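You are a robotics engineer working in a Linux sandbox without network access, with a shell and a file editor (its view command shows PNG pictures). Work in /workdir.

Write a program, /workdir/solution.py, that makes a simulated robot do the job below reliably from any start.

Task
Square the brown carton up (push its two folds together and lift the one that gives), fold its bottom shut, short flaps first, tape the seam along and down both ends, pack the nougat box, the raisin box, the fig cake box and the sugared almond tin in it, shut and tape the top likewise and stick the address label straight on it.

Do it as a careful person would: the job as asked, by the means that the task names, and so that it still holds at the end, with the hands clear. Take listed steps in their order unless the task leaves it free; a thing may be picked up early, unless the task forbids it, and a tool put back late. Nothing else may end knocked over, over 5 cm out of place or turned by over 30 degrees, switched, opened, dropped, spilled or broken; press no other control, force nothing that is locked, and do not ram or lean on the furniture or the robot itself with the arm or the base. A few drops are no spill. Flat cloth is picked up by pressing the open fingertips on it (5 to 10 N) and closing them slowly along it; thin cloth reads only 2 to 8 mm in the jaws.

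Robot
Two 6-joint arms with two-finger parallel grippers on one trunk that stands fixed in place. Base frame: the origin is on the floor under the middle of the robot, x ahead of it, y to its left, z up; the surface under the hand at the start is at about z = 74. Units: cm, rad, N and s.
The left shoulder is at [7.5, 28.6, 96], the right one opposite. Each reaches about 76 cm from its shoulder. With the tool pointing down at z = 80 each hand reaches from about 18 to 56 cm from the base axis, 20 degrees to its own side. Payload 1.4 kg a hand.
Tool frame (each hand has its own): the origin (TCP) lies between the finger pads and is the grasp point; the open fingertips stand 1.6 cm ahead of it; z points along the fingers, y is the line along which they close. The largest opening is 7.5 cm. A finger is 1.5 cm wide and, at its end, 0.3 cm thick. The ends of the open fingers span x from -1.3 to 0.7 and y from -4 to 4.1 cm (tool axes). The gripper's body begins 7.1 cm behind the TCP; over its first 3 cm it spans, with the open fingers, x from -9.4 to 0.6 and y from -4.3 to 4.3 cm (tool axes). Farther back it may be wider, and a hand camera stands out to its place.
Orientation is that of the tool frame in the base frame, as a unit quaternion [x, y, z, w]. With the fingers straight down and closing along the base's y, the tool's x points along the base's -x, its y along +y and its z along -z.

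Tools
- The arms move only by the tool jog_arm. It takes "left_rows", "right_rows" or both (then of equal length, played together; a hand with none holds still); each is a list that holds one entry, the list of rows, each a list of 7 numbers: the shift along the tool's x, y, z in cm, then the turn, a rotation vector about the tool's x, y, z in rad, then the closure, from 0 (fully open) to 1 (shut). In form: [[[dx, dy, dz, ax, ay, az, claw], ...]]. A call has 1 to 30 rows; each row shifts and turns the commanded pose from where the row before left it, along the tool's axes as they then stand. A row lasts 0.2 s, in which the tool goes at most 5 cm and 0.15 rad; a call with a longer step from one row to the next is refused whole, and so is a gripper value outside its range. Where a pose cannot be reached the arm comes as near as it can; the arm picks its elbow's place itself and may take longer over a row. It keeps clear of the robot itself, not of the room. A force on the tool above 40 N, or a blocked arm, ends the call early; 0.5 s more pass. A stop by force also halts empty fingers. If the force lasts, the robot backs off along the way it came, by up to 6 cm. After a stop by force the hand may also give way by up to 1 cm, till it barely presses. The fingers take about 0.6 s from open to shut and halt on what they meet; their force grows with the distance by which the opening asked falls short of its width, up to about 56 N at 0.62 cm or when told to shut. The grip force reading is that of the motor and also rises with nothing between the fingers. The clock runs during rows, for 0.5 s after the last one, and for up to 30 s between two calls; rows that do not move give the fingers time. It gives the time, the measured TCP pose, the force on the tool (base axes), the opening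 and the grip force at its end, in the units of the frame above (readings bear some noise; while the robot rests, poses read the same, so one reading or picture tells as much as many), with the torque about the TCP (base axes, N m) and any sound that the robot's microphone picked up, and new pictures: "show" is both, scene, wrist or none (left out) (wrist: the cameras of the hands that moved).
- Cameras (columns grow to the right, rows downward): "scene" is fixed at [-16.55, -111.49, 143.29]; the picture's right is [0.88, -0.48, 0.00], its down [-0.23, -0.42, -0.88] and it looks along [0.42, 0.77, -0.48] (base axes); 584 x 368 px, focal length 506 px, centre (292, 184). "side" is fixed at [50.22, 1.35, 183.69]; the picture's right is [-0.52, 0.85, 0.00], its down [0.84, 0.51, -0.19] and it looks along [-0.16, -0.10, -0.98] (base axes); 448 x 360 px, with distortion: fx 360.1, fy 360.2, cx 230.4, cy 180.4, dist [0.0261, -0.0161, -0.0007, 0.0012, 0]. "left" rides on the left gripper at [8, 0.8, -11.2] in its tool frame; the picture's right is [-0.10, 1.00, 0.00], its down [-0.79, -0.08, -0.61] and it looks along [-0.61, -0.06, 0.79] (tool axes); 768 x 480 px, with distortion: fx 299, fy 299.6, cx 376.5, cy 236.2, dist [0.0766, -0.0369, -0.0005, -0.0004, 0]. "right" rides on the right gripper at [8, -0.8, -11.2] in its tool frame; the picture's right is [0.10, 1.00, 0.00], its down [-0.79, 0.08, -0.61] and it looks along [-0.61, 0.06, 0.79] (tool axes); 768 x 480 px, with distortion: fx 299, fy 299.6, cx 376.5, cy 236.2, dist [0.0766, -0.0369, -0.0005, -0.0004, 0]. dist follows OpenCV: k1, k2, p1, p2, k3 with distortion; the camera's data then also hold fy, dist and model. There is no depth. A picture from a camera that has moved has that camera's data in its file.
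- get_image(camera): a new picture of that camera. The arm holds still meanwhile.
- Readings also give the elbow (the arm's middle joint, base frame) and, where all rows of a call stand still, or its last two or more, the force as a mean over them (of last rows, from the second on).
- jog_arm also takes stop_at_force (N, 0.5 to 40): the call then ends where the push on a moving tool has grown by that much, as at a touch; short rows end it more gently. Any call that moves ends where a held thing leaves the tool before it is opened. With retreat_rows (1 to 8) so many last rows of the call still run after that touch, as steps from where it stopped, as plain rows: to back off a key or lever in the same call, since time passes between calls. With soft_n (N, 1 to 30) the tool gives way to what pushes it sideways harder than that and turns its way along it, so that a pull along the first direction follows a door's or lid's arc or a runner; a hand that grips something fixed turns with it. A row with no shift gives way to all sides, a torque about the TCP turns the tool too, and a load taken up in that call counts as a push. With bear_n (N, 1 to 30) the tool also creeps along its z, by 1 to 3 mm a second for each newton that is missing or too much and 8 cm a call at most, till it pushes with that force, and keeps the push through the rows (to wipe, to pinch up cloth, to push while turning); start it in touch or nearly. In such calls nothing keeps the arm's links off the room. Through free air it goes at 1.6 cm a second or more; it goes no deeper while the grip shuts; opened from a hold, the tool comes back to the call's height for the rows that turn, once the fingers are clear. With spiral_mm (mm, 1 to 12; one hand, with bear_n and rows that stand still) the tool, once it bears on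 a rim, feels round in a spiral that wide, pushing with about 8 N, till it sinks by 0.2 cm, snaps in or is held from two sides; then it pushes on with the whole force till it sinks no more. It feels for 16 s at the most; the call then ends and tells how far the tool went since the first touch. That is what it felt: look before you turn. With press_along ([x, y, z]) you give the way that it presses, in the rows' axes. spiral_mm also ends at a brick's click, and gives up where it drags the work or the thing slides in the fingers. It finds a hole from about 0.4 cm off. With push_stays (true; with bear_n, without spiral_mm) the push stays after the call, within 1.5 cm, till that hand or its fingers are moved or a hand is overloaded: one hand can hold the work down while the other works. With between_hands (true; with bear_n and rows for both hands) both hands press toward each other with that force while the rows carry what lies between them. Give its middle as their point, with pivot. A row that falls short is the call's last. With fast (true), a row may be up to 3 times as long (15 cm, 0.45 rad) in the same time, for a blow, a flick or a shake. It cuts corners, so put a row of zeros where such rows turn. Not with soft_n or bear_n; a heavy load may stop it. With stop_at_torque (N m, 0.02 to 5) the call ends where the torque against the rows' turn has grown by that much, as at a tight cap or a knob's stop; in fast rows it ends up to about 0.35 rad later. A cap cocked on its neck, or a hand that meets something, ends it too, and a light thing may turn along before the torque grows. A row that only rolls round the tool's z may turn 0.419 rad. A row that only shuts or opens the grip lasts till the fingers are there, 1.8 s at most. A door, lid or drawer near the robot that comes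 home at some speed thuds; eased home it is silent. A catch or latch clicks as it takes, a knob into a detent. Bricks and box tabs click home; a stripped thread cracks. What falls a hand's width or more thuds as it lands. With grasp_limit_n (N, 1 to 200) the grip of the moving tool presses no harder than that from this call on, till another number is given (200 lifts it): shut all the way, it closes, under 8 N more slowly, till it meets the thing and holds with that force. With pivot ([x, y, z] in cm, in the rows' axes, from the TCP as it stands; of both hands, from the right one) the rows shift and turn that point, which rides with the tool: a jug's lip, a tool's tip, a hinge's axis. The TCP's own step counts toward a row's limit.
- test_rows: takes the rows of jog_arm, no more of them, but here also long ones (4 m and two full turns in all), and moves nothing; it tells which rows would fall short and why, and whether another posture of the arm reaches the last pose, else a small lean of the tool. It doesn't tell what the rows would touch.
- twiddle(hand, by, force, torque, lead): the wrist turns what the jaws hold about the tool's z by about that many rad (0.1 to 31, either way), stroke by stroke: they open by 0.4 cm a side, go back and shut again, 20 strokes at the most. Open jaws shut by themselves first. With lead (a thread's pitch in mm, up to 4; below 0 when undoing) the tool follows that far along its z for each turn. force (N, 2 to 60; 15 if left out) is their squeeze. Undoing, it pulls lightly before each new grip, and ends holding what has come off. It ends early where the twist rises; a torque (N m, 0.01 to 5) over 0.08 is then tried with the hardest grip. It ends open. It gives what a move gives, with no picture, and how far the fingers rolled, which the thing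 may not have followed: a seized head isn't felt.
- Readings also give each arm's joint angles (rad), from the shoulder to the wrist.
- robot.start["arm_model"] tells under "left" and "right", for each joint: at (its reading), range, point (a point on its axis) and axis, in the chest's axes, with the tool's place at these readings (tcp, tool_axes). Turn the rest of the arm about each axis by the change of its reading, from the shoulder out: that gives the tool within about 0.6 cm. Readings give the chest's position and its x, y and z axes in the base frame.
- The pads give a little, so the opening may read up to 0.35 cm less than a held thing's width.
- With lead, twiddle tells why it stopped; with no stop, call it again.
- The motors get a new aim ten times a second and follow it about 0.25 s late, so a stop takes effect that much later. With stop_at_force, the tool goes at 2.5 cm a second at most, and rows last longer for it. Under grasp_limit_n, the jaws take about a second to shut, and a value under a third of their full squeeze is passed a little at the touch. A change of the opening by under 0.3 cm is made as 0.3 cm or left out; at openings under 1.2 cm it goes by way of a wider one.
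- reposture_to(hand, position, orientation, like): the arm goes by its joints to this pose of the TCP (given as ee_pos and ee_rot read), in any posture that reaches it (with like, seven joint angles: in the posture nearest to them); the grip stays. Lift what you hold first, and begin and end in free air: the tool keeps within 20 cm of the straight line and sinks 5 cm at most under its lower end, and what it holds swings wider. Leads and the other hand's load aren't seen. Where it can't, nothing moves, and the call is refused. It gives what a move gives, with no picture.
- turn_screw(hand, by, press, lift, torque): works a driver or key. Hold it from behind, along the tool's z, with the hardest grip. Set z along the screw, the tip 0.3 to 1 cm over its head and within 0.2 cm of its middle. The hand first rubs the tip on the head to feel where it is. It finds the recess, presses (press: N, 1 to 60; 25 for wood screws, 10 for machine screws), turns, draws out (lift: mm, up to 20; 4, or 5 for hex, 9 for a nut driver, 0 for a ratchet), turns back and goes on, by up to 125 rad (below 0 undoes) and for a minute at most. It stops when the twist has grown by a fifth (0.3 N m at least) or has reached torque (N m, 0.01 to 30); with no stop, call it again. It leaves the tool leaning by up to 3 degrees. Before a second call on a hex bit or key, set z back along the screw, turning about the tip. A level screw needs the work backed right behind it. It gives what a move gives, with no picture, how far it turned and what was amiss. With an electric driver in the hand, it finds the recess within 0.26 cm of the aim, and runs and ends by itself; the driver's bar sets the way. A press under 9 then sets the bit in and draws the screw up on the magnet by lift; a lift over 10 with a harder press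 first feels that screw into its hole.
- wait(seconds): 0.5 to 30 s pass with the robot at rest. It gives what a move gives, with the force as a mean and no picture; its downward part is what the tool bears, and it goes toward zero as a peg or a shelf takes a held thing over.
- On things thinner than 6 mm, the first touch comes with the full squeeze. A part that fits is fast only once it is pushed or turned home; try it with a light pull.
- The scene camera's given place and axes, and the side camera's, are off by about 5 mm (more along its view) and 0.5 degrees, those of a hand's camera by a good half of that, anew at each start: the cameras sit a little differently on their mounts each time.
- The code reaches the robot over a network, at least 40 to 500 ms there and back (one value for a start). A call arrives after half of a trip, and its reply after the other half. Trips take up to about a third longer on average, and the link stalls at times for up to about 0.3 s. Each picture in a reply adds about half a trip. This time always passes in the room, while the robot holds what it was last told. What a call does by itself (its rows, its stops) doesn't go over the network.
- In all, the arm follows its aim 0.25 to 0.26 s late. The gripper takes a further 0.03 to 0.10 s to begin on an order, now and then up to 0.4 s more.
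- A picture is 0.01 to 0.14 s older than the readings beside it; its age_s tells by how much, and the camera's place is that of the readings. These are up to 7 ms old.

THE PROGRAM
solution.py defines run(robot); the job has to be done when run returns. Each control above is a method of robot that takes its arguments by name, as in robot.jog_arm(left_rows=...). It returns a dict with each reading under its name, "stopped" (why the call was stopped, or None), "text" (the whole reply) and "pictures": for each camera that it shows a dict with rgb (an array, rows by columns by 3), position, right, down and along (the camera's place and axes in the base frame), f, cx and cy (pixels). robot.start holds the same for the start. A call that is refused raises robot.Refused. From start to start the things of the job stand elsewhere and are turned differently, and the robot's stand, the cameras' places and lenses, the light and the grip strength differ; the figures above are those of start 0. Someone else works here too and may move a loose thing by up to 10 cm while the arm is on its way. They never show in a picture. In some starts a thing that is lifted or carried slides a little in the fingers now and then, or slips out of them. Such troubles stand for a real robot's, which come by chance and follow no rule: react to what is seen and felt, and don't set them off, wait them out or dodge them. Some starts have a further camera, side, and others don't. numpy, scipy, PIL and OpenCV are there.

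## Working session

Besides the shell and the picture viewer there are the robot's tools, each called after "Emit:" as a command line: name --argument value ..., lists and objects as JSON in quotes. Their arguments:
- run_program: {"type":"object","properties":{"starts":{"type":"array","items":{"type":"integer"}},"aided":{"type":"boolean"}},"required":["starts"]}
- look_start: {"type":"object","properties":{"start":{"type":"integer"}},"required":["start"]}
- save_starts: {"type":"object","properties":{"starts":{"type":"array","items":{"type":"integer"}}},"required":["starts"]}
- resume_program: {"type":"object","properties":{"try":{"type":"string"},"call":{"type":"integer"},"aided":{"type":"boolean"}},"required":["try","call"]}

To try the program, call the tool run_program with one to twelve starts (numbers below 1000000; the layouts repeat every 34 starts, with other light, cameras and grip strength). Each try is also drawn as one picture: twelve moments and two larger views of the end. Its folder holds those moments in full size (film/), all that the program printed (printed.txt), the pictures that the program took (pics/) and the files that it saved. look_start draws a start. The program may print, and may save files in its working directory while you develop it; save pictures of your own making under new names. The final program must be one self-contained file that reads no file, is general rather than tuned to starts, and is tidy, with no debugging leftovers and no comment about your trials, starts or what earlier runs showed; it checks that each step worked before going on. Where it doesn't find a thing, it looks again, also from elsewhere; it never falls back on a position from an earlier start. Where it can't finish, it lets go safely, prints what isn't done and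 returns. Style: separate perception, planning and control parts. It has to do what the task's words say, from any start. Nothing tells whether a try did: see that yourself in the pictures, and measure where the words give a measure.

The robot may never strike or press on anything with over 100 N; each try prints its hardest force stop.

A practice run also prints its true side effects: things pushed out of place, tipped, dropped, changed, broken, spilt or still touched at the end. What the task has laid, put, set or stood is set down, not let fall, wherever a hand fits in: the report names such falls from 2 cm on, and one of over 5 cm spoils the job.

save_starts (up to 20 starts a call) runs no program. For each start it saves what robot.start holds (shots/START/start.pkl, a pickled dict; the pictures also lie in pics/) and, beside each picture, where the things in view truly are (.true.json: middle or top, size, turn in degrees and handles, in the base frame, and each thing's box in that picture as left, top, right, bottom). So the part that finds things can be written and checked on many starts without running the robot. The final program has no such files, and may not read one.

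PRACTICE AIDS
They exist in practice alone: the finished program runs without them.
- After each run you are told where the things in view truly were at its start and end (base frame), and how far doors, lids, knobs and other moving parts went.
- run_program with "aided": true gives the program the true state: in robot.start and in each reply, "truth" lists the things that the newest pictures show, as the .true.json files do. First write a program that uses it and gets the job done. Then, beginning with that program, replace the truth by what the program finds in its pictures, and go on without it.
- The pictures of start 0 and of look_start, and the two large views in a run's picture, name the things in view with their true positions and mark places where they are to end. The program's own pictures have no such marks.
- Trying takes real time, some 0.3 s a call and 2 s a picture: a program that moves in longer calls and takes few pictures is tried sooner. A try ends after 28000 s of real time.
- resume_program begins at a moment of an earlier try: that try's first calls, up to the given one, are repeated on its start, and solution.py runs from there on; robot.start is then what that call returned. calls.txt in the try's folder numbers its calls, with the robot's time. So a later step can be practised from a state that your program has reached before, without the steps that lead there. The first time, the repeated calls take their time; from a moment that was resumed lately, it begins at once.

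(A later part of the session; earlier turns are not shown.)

```bash
cd /workdir; cat src/f_room.py; sed -n 1,330p src/g_plans.py
```

```text
# ======================================================================================================================
# Planning: room to move
# ======================================================================================================================
TRUNK = Block(Pose((-3, 0, 60)), (36, 82, 54))


def other(hand):
    return HANDS[hand == 'left']


def tip_at(point, R, own=TIP):
    """The tool pose with that orientation which has the fingertips, or another point of its own, at the point."""
    return Pose(np.asarray(point, float) - R @ own, R)


class Push(Pose):
    """A tool pose at which the tool is to exert a force (base axes) at a point of its own."""

    def __init__(self, pose, force=(0, 0, 0), own=TIP):
        super().__init__(pose.p, pose.R)
        self.force, self.own = np.array(force, float), np.array(own, float)


def strain(hand, pose):
    """How far the soft joints must be led past the pose for its push, short of where the arm would count as blocked."""
    if not isinstance(pose, Push):
        return np.zeros(6)
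    axes, origins, _ = joint_axes(hand, solve_arm(hand, pose)[0])
    levers = np.cross(axes, pose @ pose.own - origins)
    lead = levers @ pose.force / JOINT_STIFFNESS
    return lead * min(1.0, 9.8 / max(norm(lead @ levers), 1e-6))


def arms_apart(left, right):
    """The room that the robot's own guard sees between its arms, for pairs of postures."""
    own = np.array([(-0.4, 0, -1, 1.0), (-3.6, 0, -5.6, 2.6), (-3.5, 0, -10.5, 4.6)])
    (a, r), (b, _) = arm_balls('left', left, own), arm_balls('right', right, own)
    r = r + (0, 0, 0, 0.5, 0.7, 0.8, 0, 0, 0)
    return (norm(a[:, :, None] - b[:, None]) - r[:, None] - r).min((1, 2))


def distances(blocks, points):
    """From the points to each block, along a new last axis."""
    R, p, half = (np.array(column) for column in zip(*((b.pose.R, b.pose.p, b.half) for b in blocks)))
    drum = np.array([b.form is DRUM for b in blocks])
    local = (points @ np.hstack(R)).reshape(*points.shape[:-1], -1, 3) - np.einsum('ki,kij->kj', p, R)
    d = abs(local) - half
    d[..., drum, :2] = (norm(local[..., drum, :2]) - half[drum, 0])[..., None] * (1, 0) - (0, 99)
    return norm(np.maximum(d, 0)) + np.minimum(d.max(-1), 0)


class Room:
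    """The room of an arm, and of the balls that ride on its tool; postures are joint angles as they read."""

    def __init__(self, world, hand, own, blocks=(), balls=None):
        flaws = world.belief[hand]
        self.hand, self.own, self.blocks, self.others = hand, own, list(blocks), balls
        self.zeros, self.floor = flaws[:6], world.floor
        self.foot = Pose(ARM_BASE[hand] + flaws[8:], from_rotvec((*flaws[6:8], 0))) @ Pose(-ARM_BASE[hand])

    def posture(self, pose):
        """The posture for a tool pose, and its least margin to a joint's end or to full stretch once it pushes."""
        q, stretch = solve_arm(self.hand, self.foot.inv() @ pose)
        led = q - self.zeros + strain(self.hand, pose)
        return q - self.zeros, min((led - JOINT_LOW).min(), (JOINT_HIGH - led).min(), stretch)

    def balls(self, q):
        centres, radii = arm_balls(self.hand, q + self.zeros, self.own)
        return self.foot @ centres, radii

    def trunk_gaps(self, q):
        """For each posture: the room to the trunk and to the arm's own shoulder."""
        centres, radii = arm_balls(self.hand, q, hand_balls(0))
        trunk = TRUNK.distance(centres) - radii - 1.0
        trunk[:, 0] -= 4.4
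        return np.c_[trunk.min(1), (norm(centres - ARM_BASE[self.hand]) - radii - 8)[:, :-4].min(1)]

    def gaps(self, q):
        """For each posture: the room to the trunk, the shoulder, the table, each block and the other balls."""
        centres, radii = self.balls(q)
        d = [centres[..., 2:] - self.floor]
        if self.blocks:
            d.append(distances(self.blocks, centres))
        if self.others is not None:
            d.append((norm(centres[:, :, None] - self.others[0]) - self.others[1]).min(-1, keepdims=True) - 2.0)
        return np.c_[self.trunk_gaps(q), (np.concatenate(d, -1) - radii[:, None]).min(1)]

    def route(self, start, goal, spare):
        """Postures from start to goal that keep the spare room, save near ends that have less; None if none are found."""
        ends = np.array([start, goal])
        spare = np.r_[np.minimum(spare, (1.0, 1.0, 3.0)), np.full(self.gaps(ends).shape[1] - 3, spare)]
        slack = np.minimum(self.gaps(ends) - 0.3, spare)
        weight = vec(40, 40, 30, 22, 18, 12)
        length = lambda a, b: norm((a - b) * weight)

        def advance(a, b):
            q = np.linspace(a, b, int(length(a, b) / 1.2) + 2)
            need = np.minimum(spare, (slack + 0.2 * length(q[:, None], ends)[..., None]).min(1))
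            hit = np.flatnonzero((self.gaps(q) < need).any(1))
            return q[max(hit[0] - 2, 0)] if len(hit) else b

        if advance(start, goal) is goal:
            return [start, goal]
        random, trees = np.random.default_rng(1), [[[start]], [[goal]]]
        nearest = lambda tree, q: tree[length(np.array([branch[-1] for branch in tree]), q).argmin()]
        lifted = [solve_arm(self.hand, tool_pose(self.hand, q).shifted(Z * z))[0] for z in (4, 8, 13) for q in (goal, start)]
        for i in range(700):
            a, b = trees if i % 2 else trees[::-1]
            q = a[random.integers(len(a))][-1] + random.normal(size=6) / weight * random.choice([2, 5, 12])
            q = np.clip(lifted[i] if i < len(lifted) else q, JOINT_LOW + vec(1, 1, 5, 1, 1, 1) * 0.1, JOINT_HIGH - 0.1)
            branch = nearest(a, q)
            q = advance(branch[-1], q)
            if length(q, branch[-1]) > 1:
                a.append(branch + [q])
                branch = nearest(b, q)
                met = advance(branch[-1], q)
                if met is q:
                    path = a[-1] + branch[::-1]
                    return shortened(path if i % 2 else path[::-1], lambda p, q: advance(p, q) is q, random)
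                if length(met, branch[-1]) > 2:
                    b.append(branch + [met])
        return None

    def paced(self, path):
        """Tool readings, a row apart, along a path of postures; slower at its ends and where there is little room."""
        q = np.concatenate([np.linspace(a, b, 24, endpoint=False) for a, b in zip(path, path[1:])] + [path[-1:]])
        poses = [tool_pose(self.hand, angles) for angles in q]
        steps = np.c_[[a.gap(b) for a, b in zip(poses, poses[1:])], abs(np.diff(q, axis=0)).max(1)] / (4, 0.135, 0.16)
        cost = np.r_[0, np.cumsum(steps.max(1) / np.clip(self.gaps(q[1:])[:, 2:].min(1) / 6, 0.35, 1) + 1e-9)]
        marks = np.cumsum(np.r_[0.5, np.ones(max(math.ceil(cost[-1]) - 1, 0)), 0.5])
        at = marks / marks[-1] * cost[-1]
        return [tool_pose(self.hand, angles) for angles in np.array([np.interp(at, cost, joint) for joint in q.T]).T]


def shortened(path, free, random):
    for _ in range(50):
        i, j = np.sort(random.uniform(0, len(path) - 1, 2))
        a, b = (path[int(t)] + (path[int(t) + 1] - path[int(t)]) * (t % 1) for t in (i, j))
        if int(j) > int(i) and free(a, b):
            path = path[:int(i) + 1] + [a, b] + path[int(j) + 1:]
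    return path


# ======================================================================================================================
# Planning: the stances of each step, and where on the table they have room
# ======================================================================================================================
EDGE, FINGER_ROOM = vec(0.5, 0, 1.6), 3.6


def footprint(place, length=LENGTH + 2 * BOARD, width=WIDTH + 2 * BOARD):
    """The room over a rectangle on the table."""
    return Block(place, (length, width, 200))


def shortfall(have, need, scale):
    return np.maximum(need - np.ravel(have), 0) / scale


class Plan:
    """A step at a place of the carton (x along it). FREE: the numbers that it may choose, with usual value and leeway."""
    FREE = {}
    OPENING, SPARE, APART, OVERHANG, LEFTMOST = 3.0, 2.4, 3.2, 0.0, 19.0
    thing, lack = 'carton', 0.0

    def __init__(self, place=None, **given):
        self.place = place
        vars(self).update({name: usual for name, (usual, _) in self.FREE.items()}, **given)

    def at(self, place):
        moved = copy.copy(self)
        moved.place = place
        return moved

    def follow(self, world):
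        """Takes over where the thing is now believed to be."""
        self.place = world.place(self.thing)

    def stances(self):
        """Key stances, each a pose or push for one hand or both."""
        return []

    def footprints(self):
        """The room that the carton takes up in this step."""
        return [footprint(self.place)]

    def own(self, hand):
        return hand_balls(self.OPENING)

    def obstacles(self, world):
        return world.blocks(self.thing, *GOODS)

    def wants(self, world):
        """What the stances lack in reach and room; 1 is a slight lack, 4 is none left."""
        stances, blocks, wants, led = self.stances(), self.obstacles(world), [], {}
        for hand in HANDS:
            poses = {i: stance[hand] for i, stance in enumerate(stances) if hand in stance}
            if poses:
                room = Room(world, hand, self.own(hand), blocks)
                q, margins = map(np.array, zip(*map(room.posture, poses.values())))
                led[hand] = dict(zip(poses, q + [strain(hand, pose) for pose in poses.values()]))
                centres, radii = room.balls(q)
                wants += [shortfall(margins, 0.16, 0.04), shortfall(room.trunk_gaps(np.array(list(led[hand].values()))), 1.5, 0.5),
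                          shortfall((distances(blocks, centres).min(-1) - radii).min(1), self.SPARE, self.SPARE / 4),
                          shortfall((centres[..., 2] - TABLE - radii)[:, 19:].min(1), 1.2, 0.3)]
        pairs = [i for i, stance in enumerate(stances) if len(stance) == 2]
        if pairs:
            wants.append(shortfall(arms_apart(*(np.array([led[hand][i] for i in pairs]) for hand in HANDS)), self.APART, 0.6))
        return np.concatenate(wants + [self.crowding(world)])

    def crowding(self, world):
        """What the carton lacks in room among the things, within the table's edges and beside the place for the goods."""
        if not self.footprints():
            return np.zeros(0)
        low = rim(world.blocks('carton', *GOODS))
        low = low[low[:, 2] < TABLE + 9]
        return shortfall([(block.distance(low).min() - 2.4, world.spare(rim([block])).min() + self.OVERHANG,
                           (self.LEFTMOST - rim([block])[:, 1].max()) / 4) for block in self.footprints()], 0, 0.6)

    def taken(self, world):
        """Balls (x, y, z, radius) that the arms take up in this step."""
        balls = []
        for hand, pose in (item for stance in self.stances() for item in stance.items()):
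            room = Room(world, hand, self.own(hand))
            centres, radii = room.balls(room.posture(pose)[0])
            balls.append(np.c_[centres[0], radii])
        return np.vstack(balls)


def tune(world, plans, leeway=()):
    """Sets the plans' free numbers and, given a leeway, their common place (x, y, yaw); gives the worst lack left."""
    free = [(plan, name, *values) for plan in plans for name, values in plan.FREE.items()]
    first, moves = plans[0].place, len(leeway)
    place_of = lambda steps: on_table(*(vec(*first.p[:2], first.yaw) + steps * leeway))

    def residuals(steps):
        for (plan, name, usual, spread), step in zip(free, steps[moves:]):
            setattr(plan, name, usual + spread * step)
        for plan in plans if moves else ():
            plan.place = place_of(steps[:3])
        return np.concatenate([steps] + [plan.wants(world) for plan in plans])

    starts = np.zeros((1, moves + len(free)))
    if moves and residuals(starts[0]).max() > 2:
        grid = np.array([(x, y, turn) for x in np.arange(-1.2, 1.3, 0.4) for y in np.arange(-2.8, 2.9, 0.35) for turn in (-2, -1, 0, 1)])
        crowded = np.array([max(plan.at(place_of(at)).crowding(world).max() for plan in plans) for at in grid])
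        grid = grid[crowded < crowded.min() + 3]
        starts = np.pad(grid[np.random.default_rng(0).permutation(len(grid))[:80]], ((0, 0), (0, len(free))))
        starts = starts[np.argsort([norm(residuals(steps)) for steps in starts])]
    found = []
    while len(starts) and len(found) < 5:
        steps = starts[0]
        starts = starts[norm(starts - steps) > 1.1]
        if len(steps):
            steps = optimize.least_squares(residuals, steps, bounds=(-3, 3), ftol=1e-2, xtol=1e-2, max_nfev=25).x
        found.append(steps)
        if residuals(steps)[len(steps):].max() < 0.8:
            break
    steps = min(found, key=lambda steps: norm(residuals(steps)))
    plans[0].lack = residuals(steps)[len(steps):].max()
    return plans[0].lack


def best_of(world, plans, enough=0.3):
    """The first of the plans that lacks next to nothing, else the one that lacks least."""
    tried = []
    for plan in plans:
        plan.lack = plan.wants(world).max()
        if plan.lack < enough:
            return plan
        tried.append(plan)
    return min(tried, key=lambda plan: plan.lack)


def suits(world, plan):
    """Whether the carton stands about as well for the plan where it is as at the plan's place."""
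    place = world.place('carton')
    return (place.gap(plan.place) < vec(0.8, 0.05)).all() or tune(world, [plan.at(place)]) < max(1.5, plan.lack + 0.6)


class Sliding(Plan):
    """Fingertips press on the flat carton, at the given points of it, and slide it from start toward the place."""
    FREE = dict(bow_x=(0, 3), bow_y=(0, 3), bow_turn=(0, 0.1))
    OPENING, OVERHANG = 0.0, 7.0
    SIZE, PRESS = (24.6, 37.4), 5.0
    points, shares = {}, np.linspace(0, 1, 9)[1:-1]

    def pose(self, share):
        """The carton at that share of its way; one hand alone does not turn it."""
        bow, turn = 4 * share * (1 - share), wrap(self.place.yaw - self.start.yaw) * (len(self.points) != 1)
        x, y, _ = self.start.toward(self.place, share).p + bow * vec(self.bow_x, self.bow_y, 0)
        return on_table(x, y, self.start.yaw + turn * (share + bow * self.bow_turn))

    def follow(self, world):
        self.start = world.place('carton')

    def pressing(self, share, z=0.7, force=0.0):
        stance = {}
        for hand, point in self.points.items():
            side, at = (1 if hand == 'left' else -1), self.pose(share) @ vec(*point, z)
            out, way = at - ARM_BASE[hand], self.pose(share + 0.02) @ vec(*point, z) - at
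            own = vec(-0.25, 0.3 * side, 1.6)
            R = rot(Z, heading(out)) @ rot(Y, -np.interp(norm(out[:2]), (44, 68), (22, 54))) @ down(-90 * side)
            stance[hand] = Push(tip_at(at, R, own), force * (0.35 * unit(way) - Z), own)
        return stance

    def stances(self):
        return [self.pressing(share, 0.7, self.PRESS) for share in self.shares] if self.points else []

    def footprints(self):
        return [footprint(self.pose(share), *self.SIZE) for share in self.shares if 0 < share < 1]

    def stroke(self, world):
        """The plan for the points under which the carton gets farthest, with the shares of the way that it gets."""
        ring = [vec(x, y) for x in (-9, 0, 9) for y in (-15, -7, 7, 15) if x or abs(y) > 7]
        leftward = lambda point: (self.start.R[:2, :2] @ point)[1]
        options = [dict(left=point, right=-point) for point in sorted(ring, key=leftward, reverse=True) if leftward(point) > 0]
        options += [{hand: vec(0, 0)} for hand in HANDS]
        worst, turn, strokes = max(tune(world, [self]) + 0.5, 3.0), abs(wrap(self.place.yaw - self.start.yaw)), []
        for points in options:
            stroke, gone, lacks = copy.copy(self), [], []
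            stroke.points = points
            for share in np.linspace(0, 1, 9):
                stroke.shares = [share]
                tips = np.array([push @ push.own for push in stroke.pressing(share).values()])
                lacks.append(np.r_[stroke.wants(world), shortfall(world.spare(tips), 3, 0.5)].max())
                if lacks[-1] > worst:
                    break
                gone.append(share)
            stroke.shares = gone
            if len(gone) > 1:
                useful = len(points) == 2 or norm(self.place.p - self.start.p) > 2.5
                strokes.append((gone[-1] * (1 if len(points) == 2 else 0.4 if turn > 3 else 1.1) * useful - 0.02 * max(lacks[:len(gone)]), stroke))
        return max(strokes, key=lambda scored: scored[0])[1] if strokes else None


class Squaring(Plan):
    """The left fingers pin a flap of the flat carton's lower side; the right ones push the right fold in and lift it."""
    FREE = dict(rim_tilt=(55, 3), pin_tilt=(42, 3), lift_tilt=(8, 7), left_tilt=(69, 3), right_tilt=(69, 3))
    OPENING, AJAR = 0.0, 10
    # The wall's angle; then the pushes toward the hinge and across the wall, the radius, the fingers' lean and their x.
    CRACK = np.array([(0, 3.5, 0, 15.2, 28, -4), (5, 3.5, 1, 15.2, 30, -4), (25, 3, 1, 15.2, 36, -4), (44, 2, 1, 15.0, 42, -4),
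                      (62, 1.2, 1.3, 14.6, 46, -4)])
    LIFT = np.array([(5, 0, 0, 14.6, 32, -4), (13, 1.5, 1, 14.1, 42, -4), (25, 1, 1, 13.8, 54, -4), (45, 0.5, 1, 13.4, 60, -3),
                     (65, 0, 1, 12.7, 60, 0.5), (87, 0, 1, 11.7, 54, 4), (138, 0, 1, 11.7, 34, 4)])
    LOWER_TIP, LEFT_TIP, RIGHT_TIP = vec(-0.25, -FULL_GAP / 2, 1.6), vec(-0.25, 0.3, 1.6), vec(-0.25, -0.3, 1.6)

    @property
    def fold(self):
        """On the table under the lower side's right fold, at the bottom flaps' hinge."""
        return self.place @ Pose((-HEIGHT / 2, -3.5, 0))

    def follow(self, world):
        super().follow(world)
        self.opened = 90 - next(iter(world.rest('carton')), 88)

    def rim(self, x, z):
        """The open jaws' lower finger, which is thin enough for the rim that the lower flap shows beyond the upper one."""
        return self.fold @ tip_at((x, 19.3, z), rot(Y, -self.rim_tilt) @ down(-90), self.LOWER_TIP)

    def pin(self, x, z):
        return self.fold @ tip_at((x, 9, z), rot(Y, -self.pin_tilt) @ down(-90), self.LEFT_TIP)

    def raising(self, table, own, angle, force, flat):
        """That point of the right hand with the wall raised so far; flat is the y and z at which it meets the flat fold."""
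        inward, across, radius, lean, x = (np.interp(angle, table[:, 0], column) for column in table.T[1:])
        c, s = cos_sin(angle)
        pose = self.fold @ tip_at((x, flat[0] + 15.2 - radius * c, flat[1] + radius * s), rot(X, lean) @ down(0, self.lift_tilt), own)
        return Push(pose, force * self.fold.R @ (vec(0, s, c) * across + vec(0, c, -s) * inward), own)

    def crack(self, angle, force=0.0, flat=(-15.3, 0.3)):
        """The pad of the open jaws' lower finger on the fold."""
        return self.raising(self.CRACK, self.LOWER_TIP, angle, force, flat)

    def lift(self, angle, force=1.0, flat=(-15.3, 0.3)):
        """The shut fingers under the wall."""
        return self.raising(self.LIFT, self.RIGHT_TIP, angle, force, flat)

    def under(self, angle):
        """The shut fingers beside the wall that stands so far up."""
        return self.lift(max(min(angle, 87) - 9, 5), 0, (-17.2, 0.3))

    def stances(self):
        pinned = Push(self.pin(-6, 0.7), -9 * Z, self.LEFT_TIP)
        sequel = Upending(start=self.fold @ Pose((HEIGHT / 2 + 0.8, LENGTH / 2, 0)), left_tilt=self.left_tilt, right_tilt=self.right_tilt)
        return [dict(left=self.rim(-9, 0.2), right=self.crack(0, 0, (-17.5, 0.3))), dict(left=self.rim(-7, 0.2), right=self.crack(62, 1)),
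                dict(left=self.pin(-9, 1.5), right=self.under(22)), *sequel.first_stances(),
                *(dict(left=pinned, right=self.lift(angle)) for angle in (25, 45, 87, 138))]

    def footprints(self):
        return [footprint(self.place @ Pose((0.2, 3.9, 0)), 23, 42.8), footprint(self.fold @ Pose((-9, 12, 0)), 3, 8)]


class Upending(Plan):
    """Both hands pinch the side flaps of the lying carton (at start, x away from its mouth) and roll it onto its far end."""
    FREE = dict(left_tilt=(69, 3), right_tilt=(69, 3), left_retilt=(60, 6), right_retilt=(60, 4))
    HALF, DEPTH, GRIP, LEAN, TURN = SHORT_WALL, 22.3, 6.2, 0, -90
    OPENING = 3.4

    @property
    def mouth(self):
        return self.start @ Pose(X * -10)

    @property
    def end(self):
        return self.place.spun(self.TURN) @ Pose(X * (self.GRIP + self.HALF - LONG_WALL - SHORT_WALL + BOARD / 2))

    def rolled(self, turn, second, lift=0.0, back=0.0):
        """The hands with the carton rolled so far, in their first grip or in their second, which they take at 50 degrees."""
        c, s = cos_sin(turn)
        under = self.mouth.toward(self.end, np.interp(turn, (0, 50, 90), (0, 0.5, 1))) if turn else self.mouth
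        tilts = (self.left_retilt + 50, self.right_retilt + 50) if second else (self.left_tilt, self.right_tilt)
        return {hand: (under @ tip_at((0, side * self.HALF, self.DEPTH * s + self.GRIP * c + lift),
                                      rot(Y, turn - tilt) @ rot(X, -side * self.LEAN) @ down())).ahead(-back)
                for hand, side, tilt in zip(HANDS, (1, -1), tilts)}

    def follow(self, world):
        shear = math.radians(world.rest('carton')[0])
        self.start = world.place('carton') @ Pose((0.8, WIDTH / 2 - (self.GRIP - BOARD) * math.tan(shear), 0))

    def bringings(self, lying, start):
        """Plans for drawing the carton, by one side flap, from where it is lying to a better start."""
        grips = [lying.inv() @ self.mouth @ tip_at((0, side * self.HALF, self.GRIP), down(0, tilt)) for tilt in (62, 70) for side in (1, -1)]
        return (Bringing(start @ self.start.inv() @ lying, start=lying, hand=hand, grip=grip) for hand in HANDS for grip in grips)

    def first_stances(self):
        return [self.rolled(0, False, 0, 3.6)]

    def stances(self):
        return [*self.first_stances(), self.rolled(50, False), self.rolled(50, True), self.rolled(90, True, 1), self.rolled(90, True, 0, 5)]


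class Righting(Upending):
    """The same for the carton that lies on a short wall with its bottom shut."""
    FREE = dict(Upending.FREE, left_tilt=(60, 4), right_tilt=(60, 4))
    HALF, DEPTH, GRIP, LEAN, TURN = LONG_WALL, 15.2, 11.0, 9, 0

    def follow(self, world):
        self.start = world.place('carton')


class Bringing(Plan):
    """One hand pinches an upright flap of the open carton (at start) and draws the carton to the place."""
    OPENING = 5.0

    @classmethod
    def options(cls, place, start, hinge):
        return (cls(place, start=start, hand=hand, grip=Pose(R=rot(Z, 90 * flap - 90)) @ tip_at(
                    (0, (SHORT_WALL, LONG_WALL)[flap % 2], hinge + 4.8), down(roll, tilt)))
                for tilt in (15, 30, 0, 45) for flap in (1, 3, 0, 2) for hand in HANDS[::-1] for roll in (0, 180))

    def follow(self, world):
        self.start = world.place(self.thing)

    def way(self):
        return [self.start.toward(self.place, share).shifted(Z * 0.4) @ self.grip for share in np.linspace(0, 1, 6)]

    def stances(self):
        way = self.way()
        return [{self.hand: pose} for pose in (way[0].ahead(-5), *way, way[-1].ahead(-5))]


class Drawing(Bringing):
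    """The right hand draws the tape gun (at start) to the place by the end of its handle."""
    OPENING, SPARE = 6.5, 1.0
    thing, hand = 'gun', 'right'

    @classmethod
    def options(cls, place, start):
        return (cls(place, start=start, grip=GUN_ROLLER @ gun_grip(tilt, -25.5)) for tilt in (45, 38, 52))

    def footprints(self):
```

```bash
cd /workdir; sed -n 330,729p src/g_plans.py
```

```text
    def footprints(self):
        return []


class Folding(Plan):
    """Stances on the upper flaps, whose hinges are at the given height. Flaps 0 to 3 are those at +x, +y, -x and -y."""
    BENT = 24

    @property
    def across(self):
        return self.place.spun(-90)

    def long_pinch(self, flap, angle, lead=0.0, up=0.0):
        """The right hand's pinch on the end of a long flap that is bent in so far."""
        side = flap - 2
        tilt = 75 if flap == 3 and self.hinge == BOTTOM_UP else 68
        hinge = self.across @ Pose((LONG_WALL * side, -8.9 if flap == 3 else -7.8, self.hinge), rot(Y, -angle * side))
        return hinge @ tip_at((0, 0, 4.3 + up), rot(Y, -lead * side) @ down(90, tilt))

    def leaving(self, flap):
        """The way of the opened fingers off a long flap that has sprung back."""
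        return [self.long_pinch(flap, 41, 0, 1.5).ahead(-2), self.long_pinch(flap, 40, 0, 4.5).ahead(-3.6)]

    def pair(self, frame, half, hinge, x, orientations, angle, force, out, up):
        """Both hands' open jaws on the backs of the flaps at the frame's left and right, which are folded so far."""
        c, s = cos_sin(angle)
        own = vec(-1 + 1.5 * ramp(angle, 30, 60), 0, 1.6)
        point = lambda side: (x, side * (half + out - 5.8 * s + 0.2 * c), hinge + up + 5.8 * c + 0.2 * s)
        force = force * ramp(angle, 25, 50)
        return {hand: Push(frame @ tip_at(point(side), R, own), frame.R @ vec(0, -side * c, -s) * force, own)
                for hand, side, R in zip(HANDS, (1, -1), orientations)}


class Tucking(Folding):
    """With the carton across: the short flaps are creased and folded, and the near long flap is bent over them."""
    FREE = dict(crease_tilt=(36, 6), left_lean=(22, 7), right_lean=(3, 7), left_tilt=(36, 5), hold_lean=(10, 6))
    creasers = {0: 'left', 2: 'left'}

    def short_pinch(self, flap, angle, back=0.0):
        side = 1 - flap
        hinge = self.across @ Pose((1.8, SHORT_WALL * side, self.hinge - HINGE_DROP), rot(X, angle * side))
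        return (hinge @ tip_at((0, 0, 4.8), down(0, self.crease_tilt))).ahead(-back)

    def shorts(self, angle, force=0.0, out=0.0, up=0.0):
        orientations = rot(Y, -self.left_lean) @ down(-90, self.left_tilt), rot(Y, -self.right_lean) @ down(90, 45)
        return self.pair(self.across, SHORT_WALL, self.hinge - HINGE_DROP, 0, orientations, angle, force, out, up)

    def hold(self, x, y, z, lean=0.0):
        """The left fingers' slanted edge laid over both short flaps."""
        return self.across @ tip_at((x, y, self.hinge + z), rot(Y, -self.hold_lean - lean) @ rot(X, -44) @ down(90), vec(-1, 0, 1.6))

    def stances(self):
        return [*({hand: self.short_pinch(flap, *at)} for flap, hand in self.creasers.items() for at in ((0, 5.8), (0, 0), (52, 0))),
                self.shorts(22, 0, 4.5, 1), self.shorts(55, 3.1), self.shorts(120, 3.1),
                dict(left=self.hold(2.5, 14, 5, 15), right=self.long_pinch(1, 0)), dict(left=self.hold(3, -6, 4.5)),
                dict(left=Push(self.hold(3.2, -6, -1.2), -2.5 * Z), right=self.long_pinch(1, 38, 2)),
                *(dict(right=self.long_pinch(*at).ahead(-back)) for at, back in (((1, 0), 6.5), ((1, 70, 2), 0), ((3, 0, 6), 6.5), ((3, 0), 0)))]


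def gun_grip(tilt, along):
    """The right hand's pose on the gun's handle, from the roller."""
    c, s = cos_sin(tilt)
    return Pose((along, HANDLE_Y, -0.6), aim(vec(s, 0, -c), vec(-1, 0, -1)))


class Sealing(Folding):
    """With the carton lengthwise: the second long flap is bent, both are folded and held, and the tape is rolled on."""
    FREE = dict(lean=(20, 6), weigh_tilt=(48, 3), weigh_x=(-6.5, 0.6), weigh_yaw=(-14, 6), grip_tilt=(30, 6), grip_along=(-18.6, 1.0),
                shift=(7, 3), side_lean=(40, 5))
    ROLLER, HALFWAY, WEIGHT, APART = 1.25, 3.0, 15.0, 4.6
    END = SHORT_WALL + BOARD / 2 + ROLLER
    GUN_BALLS = np.array([(0, 0, 1.5, 1.7), (0, 0, -1.5, 1.7), (-4, 2, 0, 3.5), (-10.1, 5.7, 0, 6.2), (-20, 3, 0, 2), (-26.5, 3, 0, 2.3)])
    held = None

    @property
    def grip(self):
        return self.held or gun_grip(self.grip_tilt, self.grip_along)

    def follow(self, world):
        super().follow(world)
        self.held = (world.place('gun') @ GUN_ROLLER).inv() if 'gun' in world.held else None

    @property
    def pushed(self):
        return self.at(self.place @ Pose(X * self.shift))

    @property
    def leg(self):
        """How far the roller goes down an end wall; the top's tape keeps to the wall's upper half."""
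        return 4.3 if self.hinge == TOP_UP else 5.3

    @property
    def drag(self):
        """What it takes to slide the carton, which is packed once its top is up."""
        return 2.8 if self.hinge == TOP_UP else 0.6

    def longs(self, angle, force=0.0, out=0.0, up=0.0):
        orientations = [rot(Y, -self.lean) @ down(-90 * side, 47) for side in (1, -1)]
        return self.pair(self.place, LONG_WALL, self.hinge, -2, orientations, angle, force, out, up)

    def weigh(self, z, force=0.0, back=0.0, aside=0.0):
        """The left hand's open jaws astride the seam, near its near end."""
        pose = self.place @ tip_at((self.weigh_x - back, aside, self.hinge + z), down(self.weigh_yaw, self.weigh_tilt), EDGE)
        return Push(pose, -Z * force, EDGE)

    def release(self):
        return [self.weigh(1), self.weigh(2.5, 0, 2.5), self.weigh(4, 0, 3, 13)]

    def side_hold(self, z, force=0.0):
        """The left fingertips' outer side, which grips well, on the lid beside the tape; it also pulls against the roller."""
        R, own = rot(Z, -74) @ rot(Y, -self.side_lean) @ down(90), vec(-0.25, 0.3, 1.6)
        return Push(self.place @ tip_at((-4.5, 4.4, self.hinge + z), R, own), self.place.R @ vec(-0.2, 0, -1) * force, own)

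    def roller(self, x, z, slope, ahead=0.0, press=0.0):
        """The right hand with the gun's roller over the seam, z above the lid, and the handle so far from upright."""
        c, s = cos_sin(slope)
        frame = Pose((x, 0, self.hinge + 0.2 + z), np.column_stack([(s, 0, -c), (c, 0, s), -Y]))
        return Push(self.place @ frame @ self.grip, self.place.R @ vec(ahead, 0, -press), self.grip.inv().p)

    def gun_fetches(self, place):
        """Plans for taking the gun from the place, and from ever nearer ones at which it points more away from the arm."""
        outward = unit((place.p - ARM_BASE['right']) * (1, 1, 0))
        turn = wrap(heading(outward) - place.yaw)
        return (Fetching(place.shifted(-outward * by).spun(np.clip(turn, -4 * by, 4 * by)), thing='gun', hand='right',
                         grip=GUN_ROLLER @ self.grip) for by in (0, 2, 3, 4, 5, 6, 8, 10))

    def gun_load(self):
        return np.c_[self.grip.inv() @ self.GUN_BALLS[:, :3], self.GUN_BALLS[:, 3]]

    def stances(self):
        end, pushed, weigh = self.END, self.pushed, self.weigh(0.2, self.WEIGHT)
        hold, slid, halfway = pushed.side_hold(0.2, self.WEIGHT), self.at(self.place @ Pose(X * -0.4)), self.roller(self.HALFWAY, self.ROLLER, 17, 0, 6)
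        return [dict(right=self.long_pinch(3, 0)), dict(right=self.long_pinch(3, 70, 2)), dict(right=self.leaving(3)[-1]),
                self.longs(22, 0, 4.5, 1), self.longs(60, 6), self.longs(84, 6), dict(left=self.weigh(7)),
                dict(left=weigh, right=self.roller(end + 1.0, -self.leg, 10)),
                dict(left=weigh, right=self.roller(end, -self.leg, 10, -4.5)), dict(left=weigh, right=self.roller(end - 2.7, self.ROLLER, 33, 0, 4)),
                *(dict(left=pose, right=halfway) for pose in (weigh, *self.release()[:2])),
                dict(left=self.release()[2], right=slid.roller(2 - end, self.ROLLER, 42, 0, 5)),
                dict(right=slid.roller(-end - 0.5, -1.6, 43)), dict(left=hold, right=pushed.roller(-end - 1, -2, 55)),
                dict(left=hold, right=pushed.roller(-end, -self.leg, 55, 6)), dict(left=hold, right=pushed.roller(-end - 3.8, -self.leg, 35)),
                *self.sequel(pushed.place @ Pose(X * 1.0)).first_stances()]

    def footprints(self):
        return [footprint(self.place), footprint(self.pushed.place @ Pose(X * 1.5))]

    def obstacles(self, world):
        return world.blocks('carton', 'gun', *GOODS)

    def wants(self, world):
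        camera = GUN_ROLLER @ self.grip @ hand_balls(0)[-1, :3]
        return np.r_[super().wants(world), shortfall(camera[2], 3.6, 0.3)]


class Toppling(Plan):
    """The open jaws' outer pads squeeze the upturned carton (at start) near its near end and lift it; it swings onto its far wall."""
    FREE = dict(first_tilt=(68, 4), last_tilt=(20, 7))
    OPENING = FULL_GAP
    INSET, GRIP = 3.0, 12.5

    @classmethod
    def starting(cls, start):
        return cls(start=start)

    def follow(self, world):
        self.start = world.place('carton')

    def hands(self, frame, share, out=0.0, force=0.0, back=0.0):
        R = rot(Y, -self.first_tilt - (self.last_tilt - self.first_tilt) * share)
        stance = {}
        for hand, side in zip(HANDS, (1, -1)):
            own = vec(-0.25, 3.75 * side, 1.5)
            pose = frame @ tip_at(Y * side * (LONG_WALL + BOARD / 2 + out), R @ rot(X, -42 * side) @ down(), own)
            stance[hand] = Push(pose.ahead(-back), -frame.R[:, 1] * side * force, own)
        return stance

    def taking(self, *how):
        return self.hands(self.start @ Pose((self.INSET - SHORT_WALL - BOARD / 2, 0, self.GRIP)), 0, *how)

    def hanging(self, share, ahead, z, *how):
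        """On the way to, or at, the place where the carton is to lie."""
        under = (self.start @ Pose(X * (self.INSET - SHORT_WALL - BOARD / 2))).toward(self.place @ Pose(X * (ahead - 1.3)), share)
        return self.hands(under.shifted(Z * z), share, *how)

    def lifting(self, share, force):
        top = math.hypot(2 * SHORT_WALL + BOARD - self.INSET, self.GRIP) + 2.0
        return self.hanging(share, 5.5, self.GRIP + (top - self.GRIP) * share, 0, force)

    def lowering(self, ahead, z, *how):
        return self.hanging(1, ahead, 2 * SHORT_WALL + BOARD - self.INSET + z, *how)

    def first_stances(self):
        return [self.taking(0.8, 0, 5), self.taking(0, 6)]

    def stances(self):
        sequel = Righting(start=self.place @ Pose(X * -2.8))
        return [*self.first_stances(), self.lifting(0.5, 6), self.lifting(1, 6), self.lowering(0, 0, 0, 6), self.lowering(0, 0, 1, 0, 6),
                *sequel.first_stances()]

    def footprints(self):
        return [footprint(self.place @ Pose(X * -3.6), 17.4), footprint(self.place @ Pose(X * 4), 20)]


def label_pinch(x, z, yaw, tilt=68):
    return tip_at((x, 0, z), down(yaw, tilt) @ rot(Z, 90))


class Peeling(Plan):
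    """The left hand pinches the end of the label that sticks out of the feeder, and lifts it off."""
    FREE = dict(tilt=(68, 6), yaw=(0, 8), back=(1.0, 0.25))
    thing = 'feeder'

    def pinch(self, back=0.0, up=0.0):
        return self.place @ label_pinch(1.6 - LABEL[0] / 2 - back, FEEDER_HEIGHT + up, self.yaw, self.tilt)

    def way(self):
        return [self.pinch(back * self.back, up) for back, up in ((0.6, 1), (2.1, 3.5), (4.1, 7.5), (7.1, 11.5))]

    def stances(self):
        return [dict(left=pose) for pose in (self.pinch(5.5, 1), self.pinch(), *self.way())]

    def obstacles(self, world):
        return world.blocks('feeder')

    def footprints(self):
        return []


class Labelling(Plan):
    """The left hand lays the label on the shut carton's left flap; the right fingers pin it and sweep it flat."""
    FREE = dict(sweep_yaw=(55, 10))
    SPOT = Pose((0, 3.0, TOP_UP + 0.25))
    yaw = 0.0

    def lay(self, x, z):
        return self.place @ self.SPOT @ label_pinch(x, z, self.yaw)

    def sweep(self, x, z, force=0.0, aside=0.0):
        return Push(self.place @ self.SPOT @ tip_at((x, -aside, z), down(self.sweep_yaw, 42), EDGE), -Z * force, EDGE)

    def stances(self):
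        return [dict(left=self.lay(-2.6, 8), right=self.sweep(4, 4, 0, 9)), dict(left=self.lay(-4.3, 0.9), right=self.sweep(3.5, 0, 5)),
                dict(left=self.lay(-9.9, 3.5), right=self.sweep(0, 0, 5)), dict(right=self.sweep(-5, 0, 5))]

    first_stances = stances


def goods_grip(name, along, tilt):
    """The left hand's pose on one of the goods, from its foot."""
    return tip_at((along, 0, max(0.9, GOODS[name][0][2] - (2.4 if name == TIN else 2.1))), down(0, tilt))


def goods_load(name, grip):
    length, width, height = GOODS[name][0]
    return np.array([(*(grip.inv() @ vec(x, 0, height / 2)), math.hypot(width, height) / 2 + 0.3)
                     for x in vec(-1, 0, 1) * (length - width) / 2])


def claim(world, name):
    """The room that one of the goods needs for the fingers that take it."""
    length, width, _ = GOODS[name][0]
    size = (width + 6, width + 6, 50) if name == TIN else (length + 3, width + 2 * FINGER_ROOM, 50)
    return Block(world.place(name), size)


class Fetching(Plan):
    """A hand takes a thing from the place, or sets it down there; grip is its pose from the thing."""
    OPENING, SPARE = FULL_GAP, 1.0
    hand, twist = 'left', Pose()

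    @classmethod
    def options(cls, world, thing, grips):
        """For each grip and each turn that leaves the thing alike; last, a little askew, so that the jaws turn the thing."""
        place = world.place(thing)
        facing = heading(place.p - ARM_BASE['left']) - place.yaw
        spins = sorted(range(0, 360, 15 if thing == TIN else 180), key=lambda spin: abs(wrap(spin - facing)))
        for skew, grip, spin in itertools.product((0,) if thing == TIN else (0, 15, -15), grips, spins):
            twist = Pose().spun(spin) @ Pose(X * grip.p[0]).spun(skew) @ Pose(X * -grip.p[0])
            yield cls(place @ twist, thing=thing, grip=grip, twist=twist)

    @property
    def pose(self):
        return self.place @ self.grip

    @property
    def hover(self):
        return self.pose.shifted(Z * 3).ahead(-4)

    def follow(self, world):
        self.place = world.place(self.thing) @ self.twist

    def stances(self):
        return [{self.hand: pose} for pose in (self.pose, self.hover, self.pose.shifted(Z * 7))]

    def obstacles(self, world):
        return world.blocks(self.thing)

    def footprints(self):
        return []


class Packing(Plan):
    """The left hand sets the goods side by side on the carton's floor."""
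    # For each, in packing order: its x, y and lean as it is let go, and the grip's place along it and tilt.
    SLOTS = {'nougat box': (-3.5, -4.0, -15, 0.8, -13), 'fig cake box': (-4.7, 1.7, -4, 0.6, -18),
             'raisin box': (4.7, 1.7, -5, 0.6, -17), TIN: (6.2, -3.9, -14, 0, -24)}
    OPENING, SWING = 6.0, 14
    held = {}

    def follow(self, world):
        super().follow(world)
        self.held = {name: world.place(name).inv() for name in world.held if world.swing(name) <= self.SWING}

    def grip(self, name):
        return self.held.get(name) or goods_grip(name, *self.SLOTS[name][3:])

    def way(self, name):
        """The thing's foot, from above the flaps down to its slot."""
        x, y, lean = self.SLOTS[name][:3]
        side = -1.5 + 0.35 * (y + 1.5) + lean * 0.07
        steps = [(-2.5, 22.3, -22), (-2.5, 19.3, -22), (side - 0.5, 12, min(lean, -10)), (side + 0.3, 8.5, min(lean, -5)),
                 (y, 4.2 if name == TIN else 3.6, lean), (y, 0.5, lean)]
        return [self.place @ Pose((x, y, z + abs(cos_sin(lean)[1]) * 2.6), rot(X, lean) @ rot(Z, 180 * (x > 0))) for y, z, lean in steps]

    def stances(self):
        return [dict(left=foot @ self.grip(name)) for name in self.SLOTS for foot in self.way(name)[1:]]


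class Schedule:
    """The plans of all the steps, each at the place where it has most room, and the part of the table that they need."""

    def __init__(self, world):
        def placed(leeway, *plans):
            tune(world, plans, vec(*leeway))
            return plans[0]

        self.square = placed((8, 10, 12), Squaring(on_table(49.5, -9, 0)))
        self.upend = Upending(start=self.square.fold @ Pose((HEIGHT / 2 + 0.8, LENGTH / 2, 0)))
        self.tuck = {BOTTOM_UP: placed((5, 5, 8), Tucking(on_table(41.5, -3.5, 64), hinge=BOTTOM_UP), self.upend),
                     TOP_UP: placed((5, 5, 8), Tucking(on_table(41.5, -3.5, 64), hinge=TOP_UP))}
        self.seal = {BOTTOM_UP: placed((5, 6, 10), Sealing(on_table(46, -11, 0), hinge=BOTTOM_UP, sequel=Toppling.starting)),
                     TOP_UP: placed((5, 6, 10), Sealing(on_table(47, -12, 0), hinge=TOP_UP, sequel=Labelling))}
        self.topple = placed((5, 6, 10), Toppling(on_table(51, -4, 0), start=self.seal[BOTTOM_UP].pushed.place @ Pose(X)))
        self.right = placed((5, 6, 10), Righting(on_table(44, -4, 10), start=self.topple.place))
        self.pack = placed((6, 8, 12), Packing(on_table(40, -2.5, 55)))
        self.slide = placed((), Sliding(self.square.place, start=world.place('carton')))
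        plans = [self.square, self.upend, *self.tuck.values(), *self.seal.values(), self.topple, self.right, self.pack]
        moves = [(self.right, self.pack)] + [(self.tuck[hinge], self.seal[hinge]) for hinge in self.tuck]
        self.footprints = [block for plan in plans + [self.slide] for block in plan.footprints()]
        self.footprints += [footprint(a.place.toward(b.place, share)) for a, b in moves for share in (0.3, 0.6)]
        balls = np.vstack([plan.taken(world) for plan in plans])
        self.balls = balls[balls[:, 2] - balls[:, 3] < TABLE + 9]

    def room(self, points):
        """From the points to what the carton and the arms will take up."""
        arms = spatial.distance.cdist(points.reshape(-1, 3), self.balls[:, :3]) - self.balls[:, 3]
        return np.minimum(distances(self.footprints, points).min(-1), arms.min(1).reshape(points.shape[:-1]))

    def packing_grip(self, world, name):
        return best_of(world, Fetching.options(world, name, [self.pack.grip(name)]))

    def in_the_way(self, world, name):
        return self.room(rim(world.blocks_of(name))).min() < 2.0

    def parking(self, world, name, for_long):
        """The plan for setting the thing in the hand down at a free place, if possible one from which it can be packed."""
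        grip, later = world.place(name).inv(), copy.deepcopy(world)
        if for_long:
            later.expect('carton', self.pack.place, shape=partial(standing_carton, TOP_UP), rest=np.zeros(5))
        best = None
        for lack, spot in self.spots(world, name, math.degrees(math.acos(-grip.R[2, 2])), for_long):
            if best and best.lack < lack + 0.3:
                break
            put = Fetching(spot, thing=name, grip=grip)
            later.expect(name, spot, rest=())
            again = min(self.packing_grip(later, name).lack, 4 if for_long else 99)
            put.lack = max(lack, put.wants(world).max(), again * (0.35 if for_long else 1))
            best = put if not best or put.lack < best.lack else best
        return best

    def spots(self, world, name, tilt, for_long):
        """Places for a thing that is held with that tilt, with what they lack: the best, and those toward the corner, first."""
        length, width, height = GOODS[name][0]
        grid = np.stack(np.meshgrid(np.arange(20, 66.0), np.arange(2, 62.0), np.arange(-90, 91, 30)), -1).reshape(-1, 3)
        out = grid[:, :2] - ARM_BASE['left'][:2]
        reach, askew = norm(out), abs(np.degrees(np.arctan2(out[:, 1], out[:, 0])) - grid[:, 2])
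        fits = (reach > 24 + 0.2 * tilt) & (reach < 45 + 0.4 * tilt) & (askew < 95 - 1.2 * tilt)
        places = [on_table(*spot) for spot in grid[fits]]
        outline = np.array([(u * length / 2, v * width / 2, 1) for u in np.linspace(-1, 1, 5) for v in (-1, 0, 1)])
        fingers = np.array([(x, v * (width / 2 + FINGER_ROOM), 1) for x in (-2.5, 0, 2.5) for v in (-1, 1)])
        outline, fingers = (np.array([place @ points for place in places]) for points in (outline, fingers))
        others = world.blocks(name, 'carton') if for_long else world.blocks(name)
        claims = [claim(world, thing) for thing in GOODS if thing in world.shapes and thing != name]
        lacks = [(1.5 - world.spare(outline).min(1)) / 0.5, (2 - distances(others, outline).min((1, 2))) / 0.5,
                 -distances(others, fingers).min((1, 2)) / 0.4, np.clip(reach[fits] - 44, 0, 1.2)]
        lacks += [-block.distance(outline).min(1) / 0.4 for block in claims]
        if for_long:
            lacks.append((3 - self.room(outline + Z * (height - 1)).min(1)) / 0.7)
        lacks = np.max(lacks, 0)
        order = np.argsort(lacks + (grid[fits] @ vec(1, -1, 0) * for_long + askew[fits] / 10) / 200)
        return [(lacks[i], places[i]) for i in order[:200]]
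```

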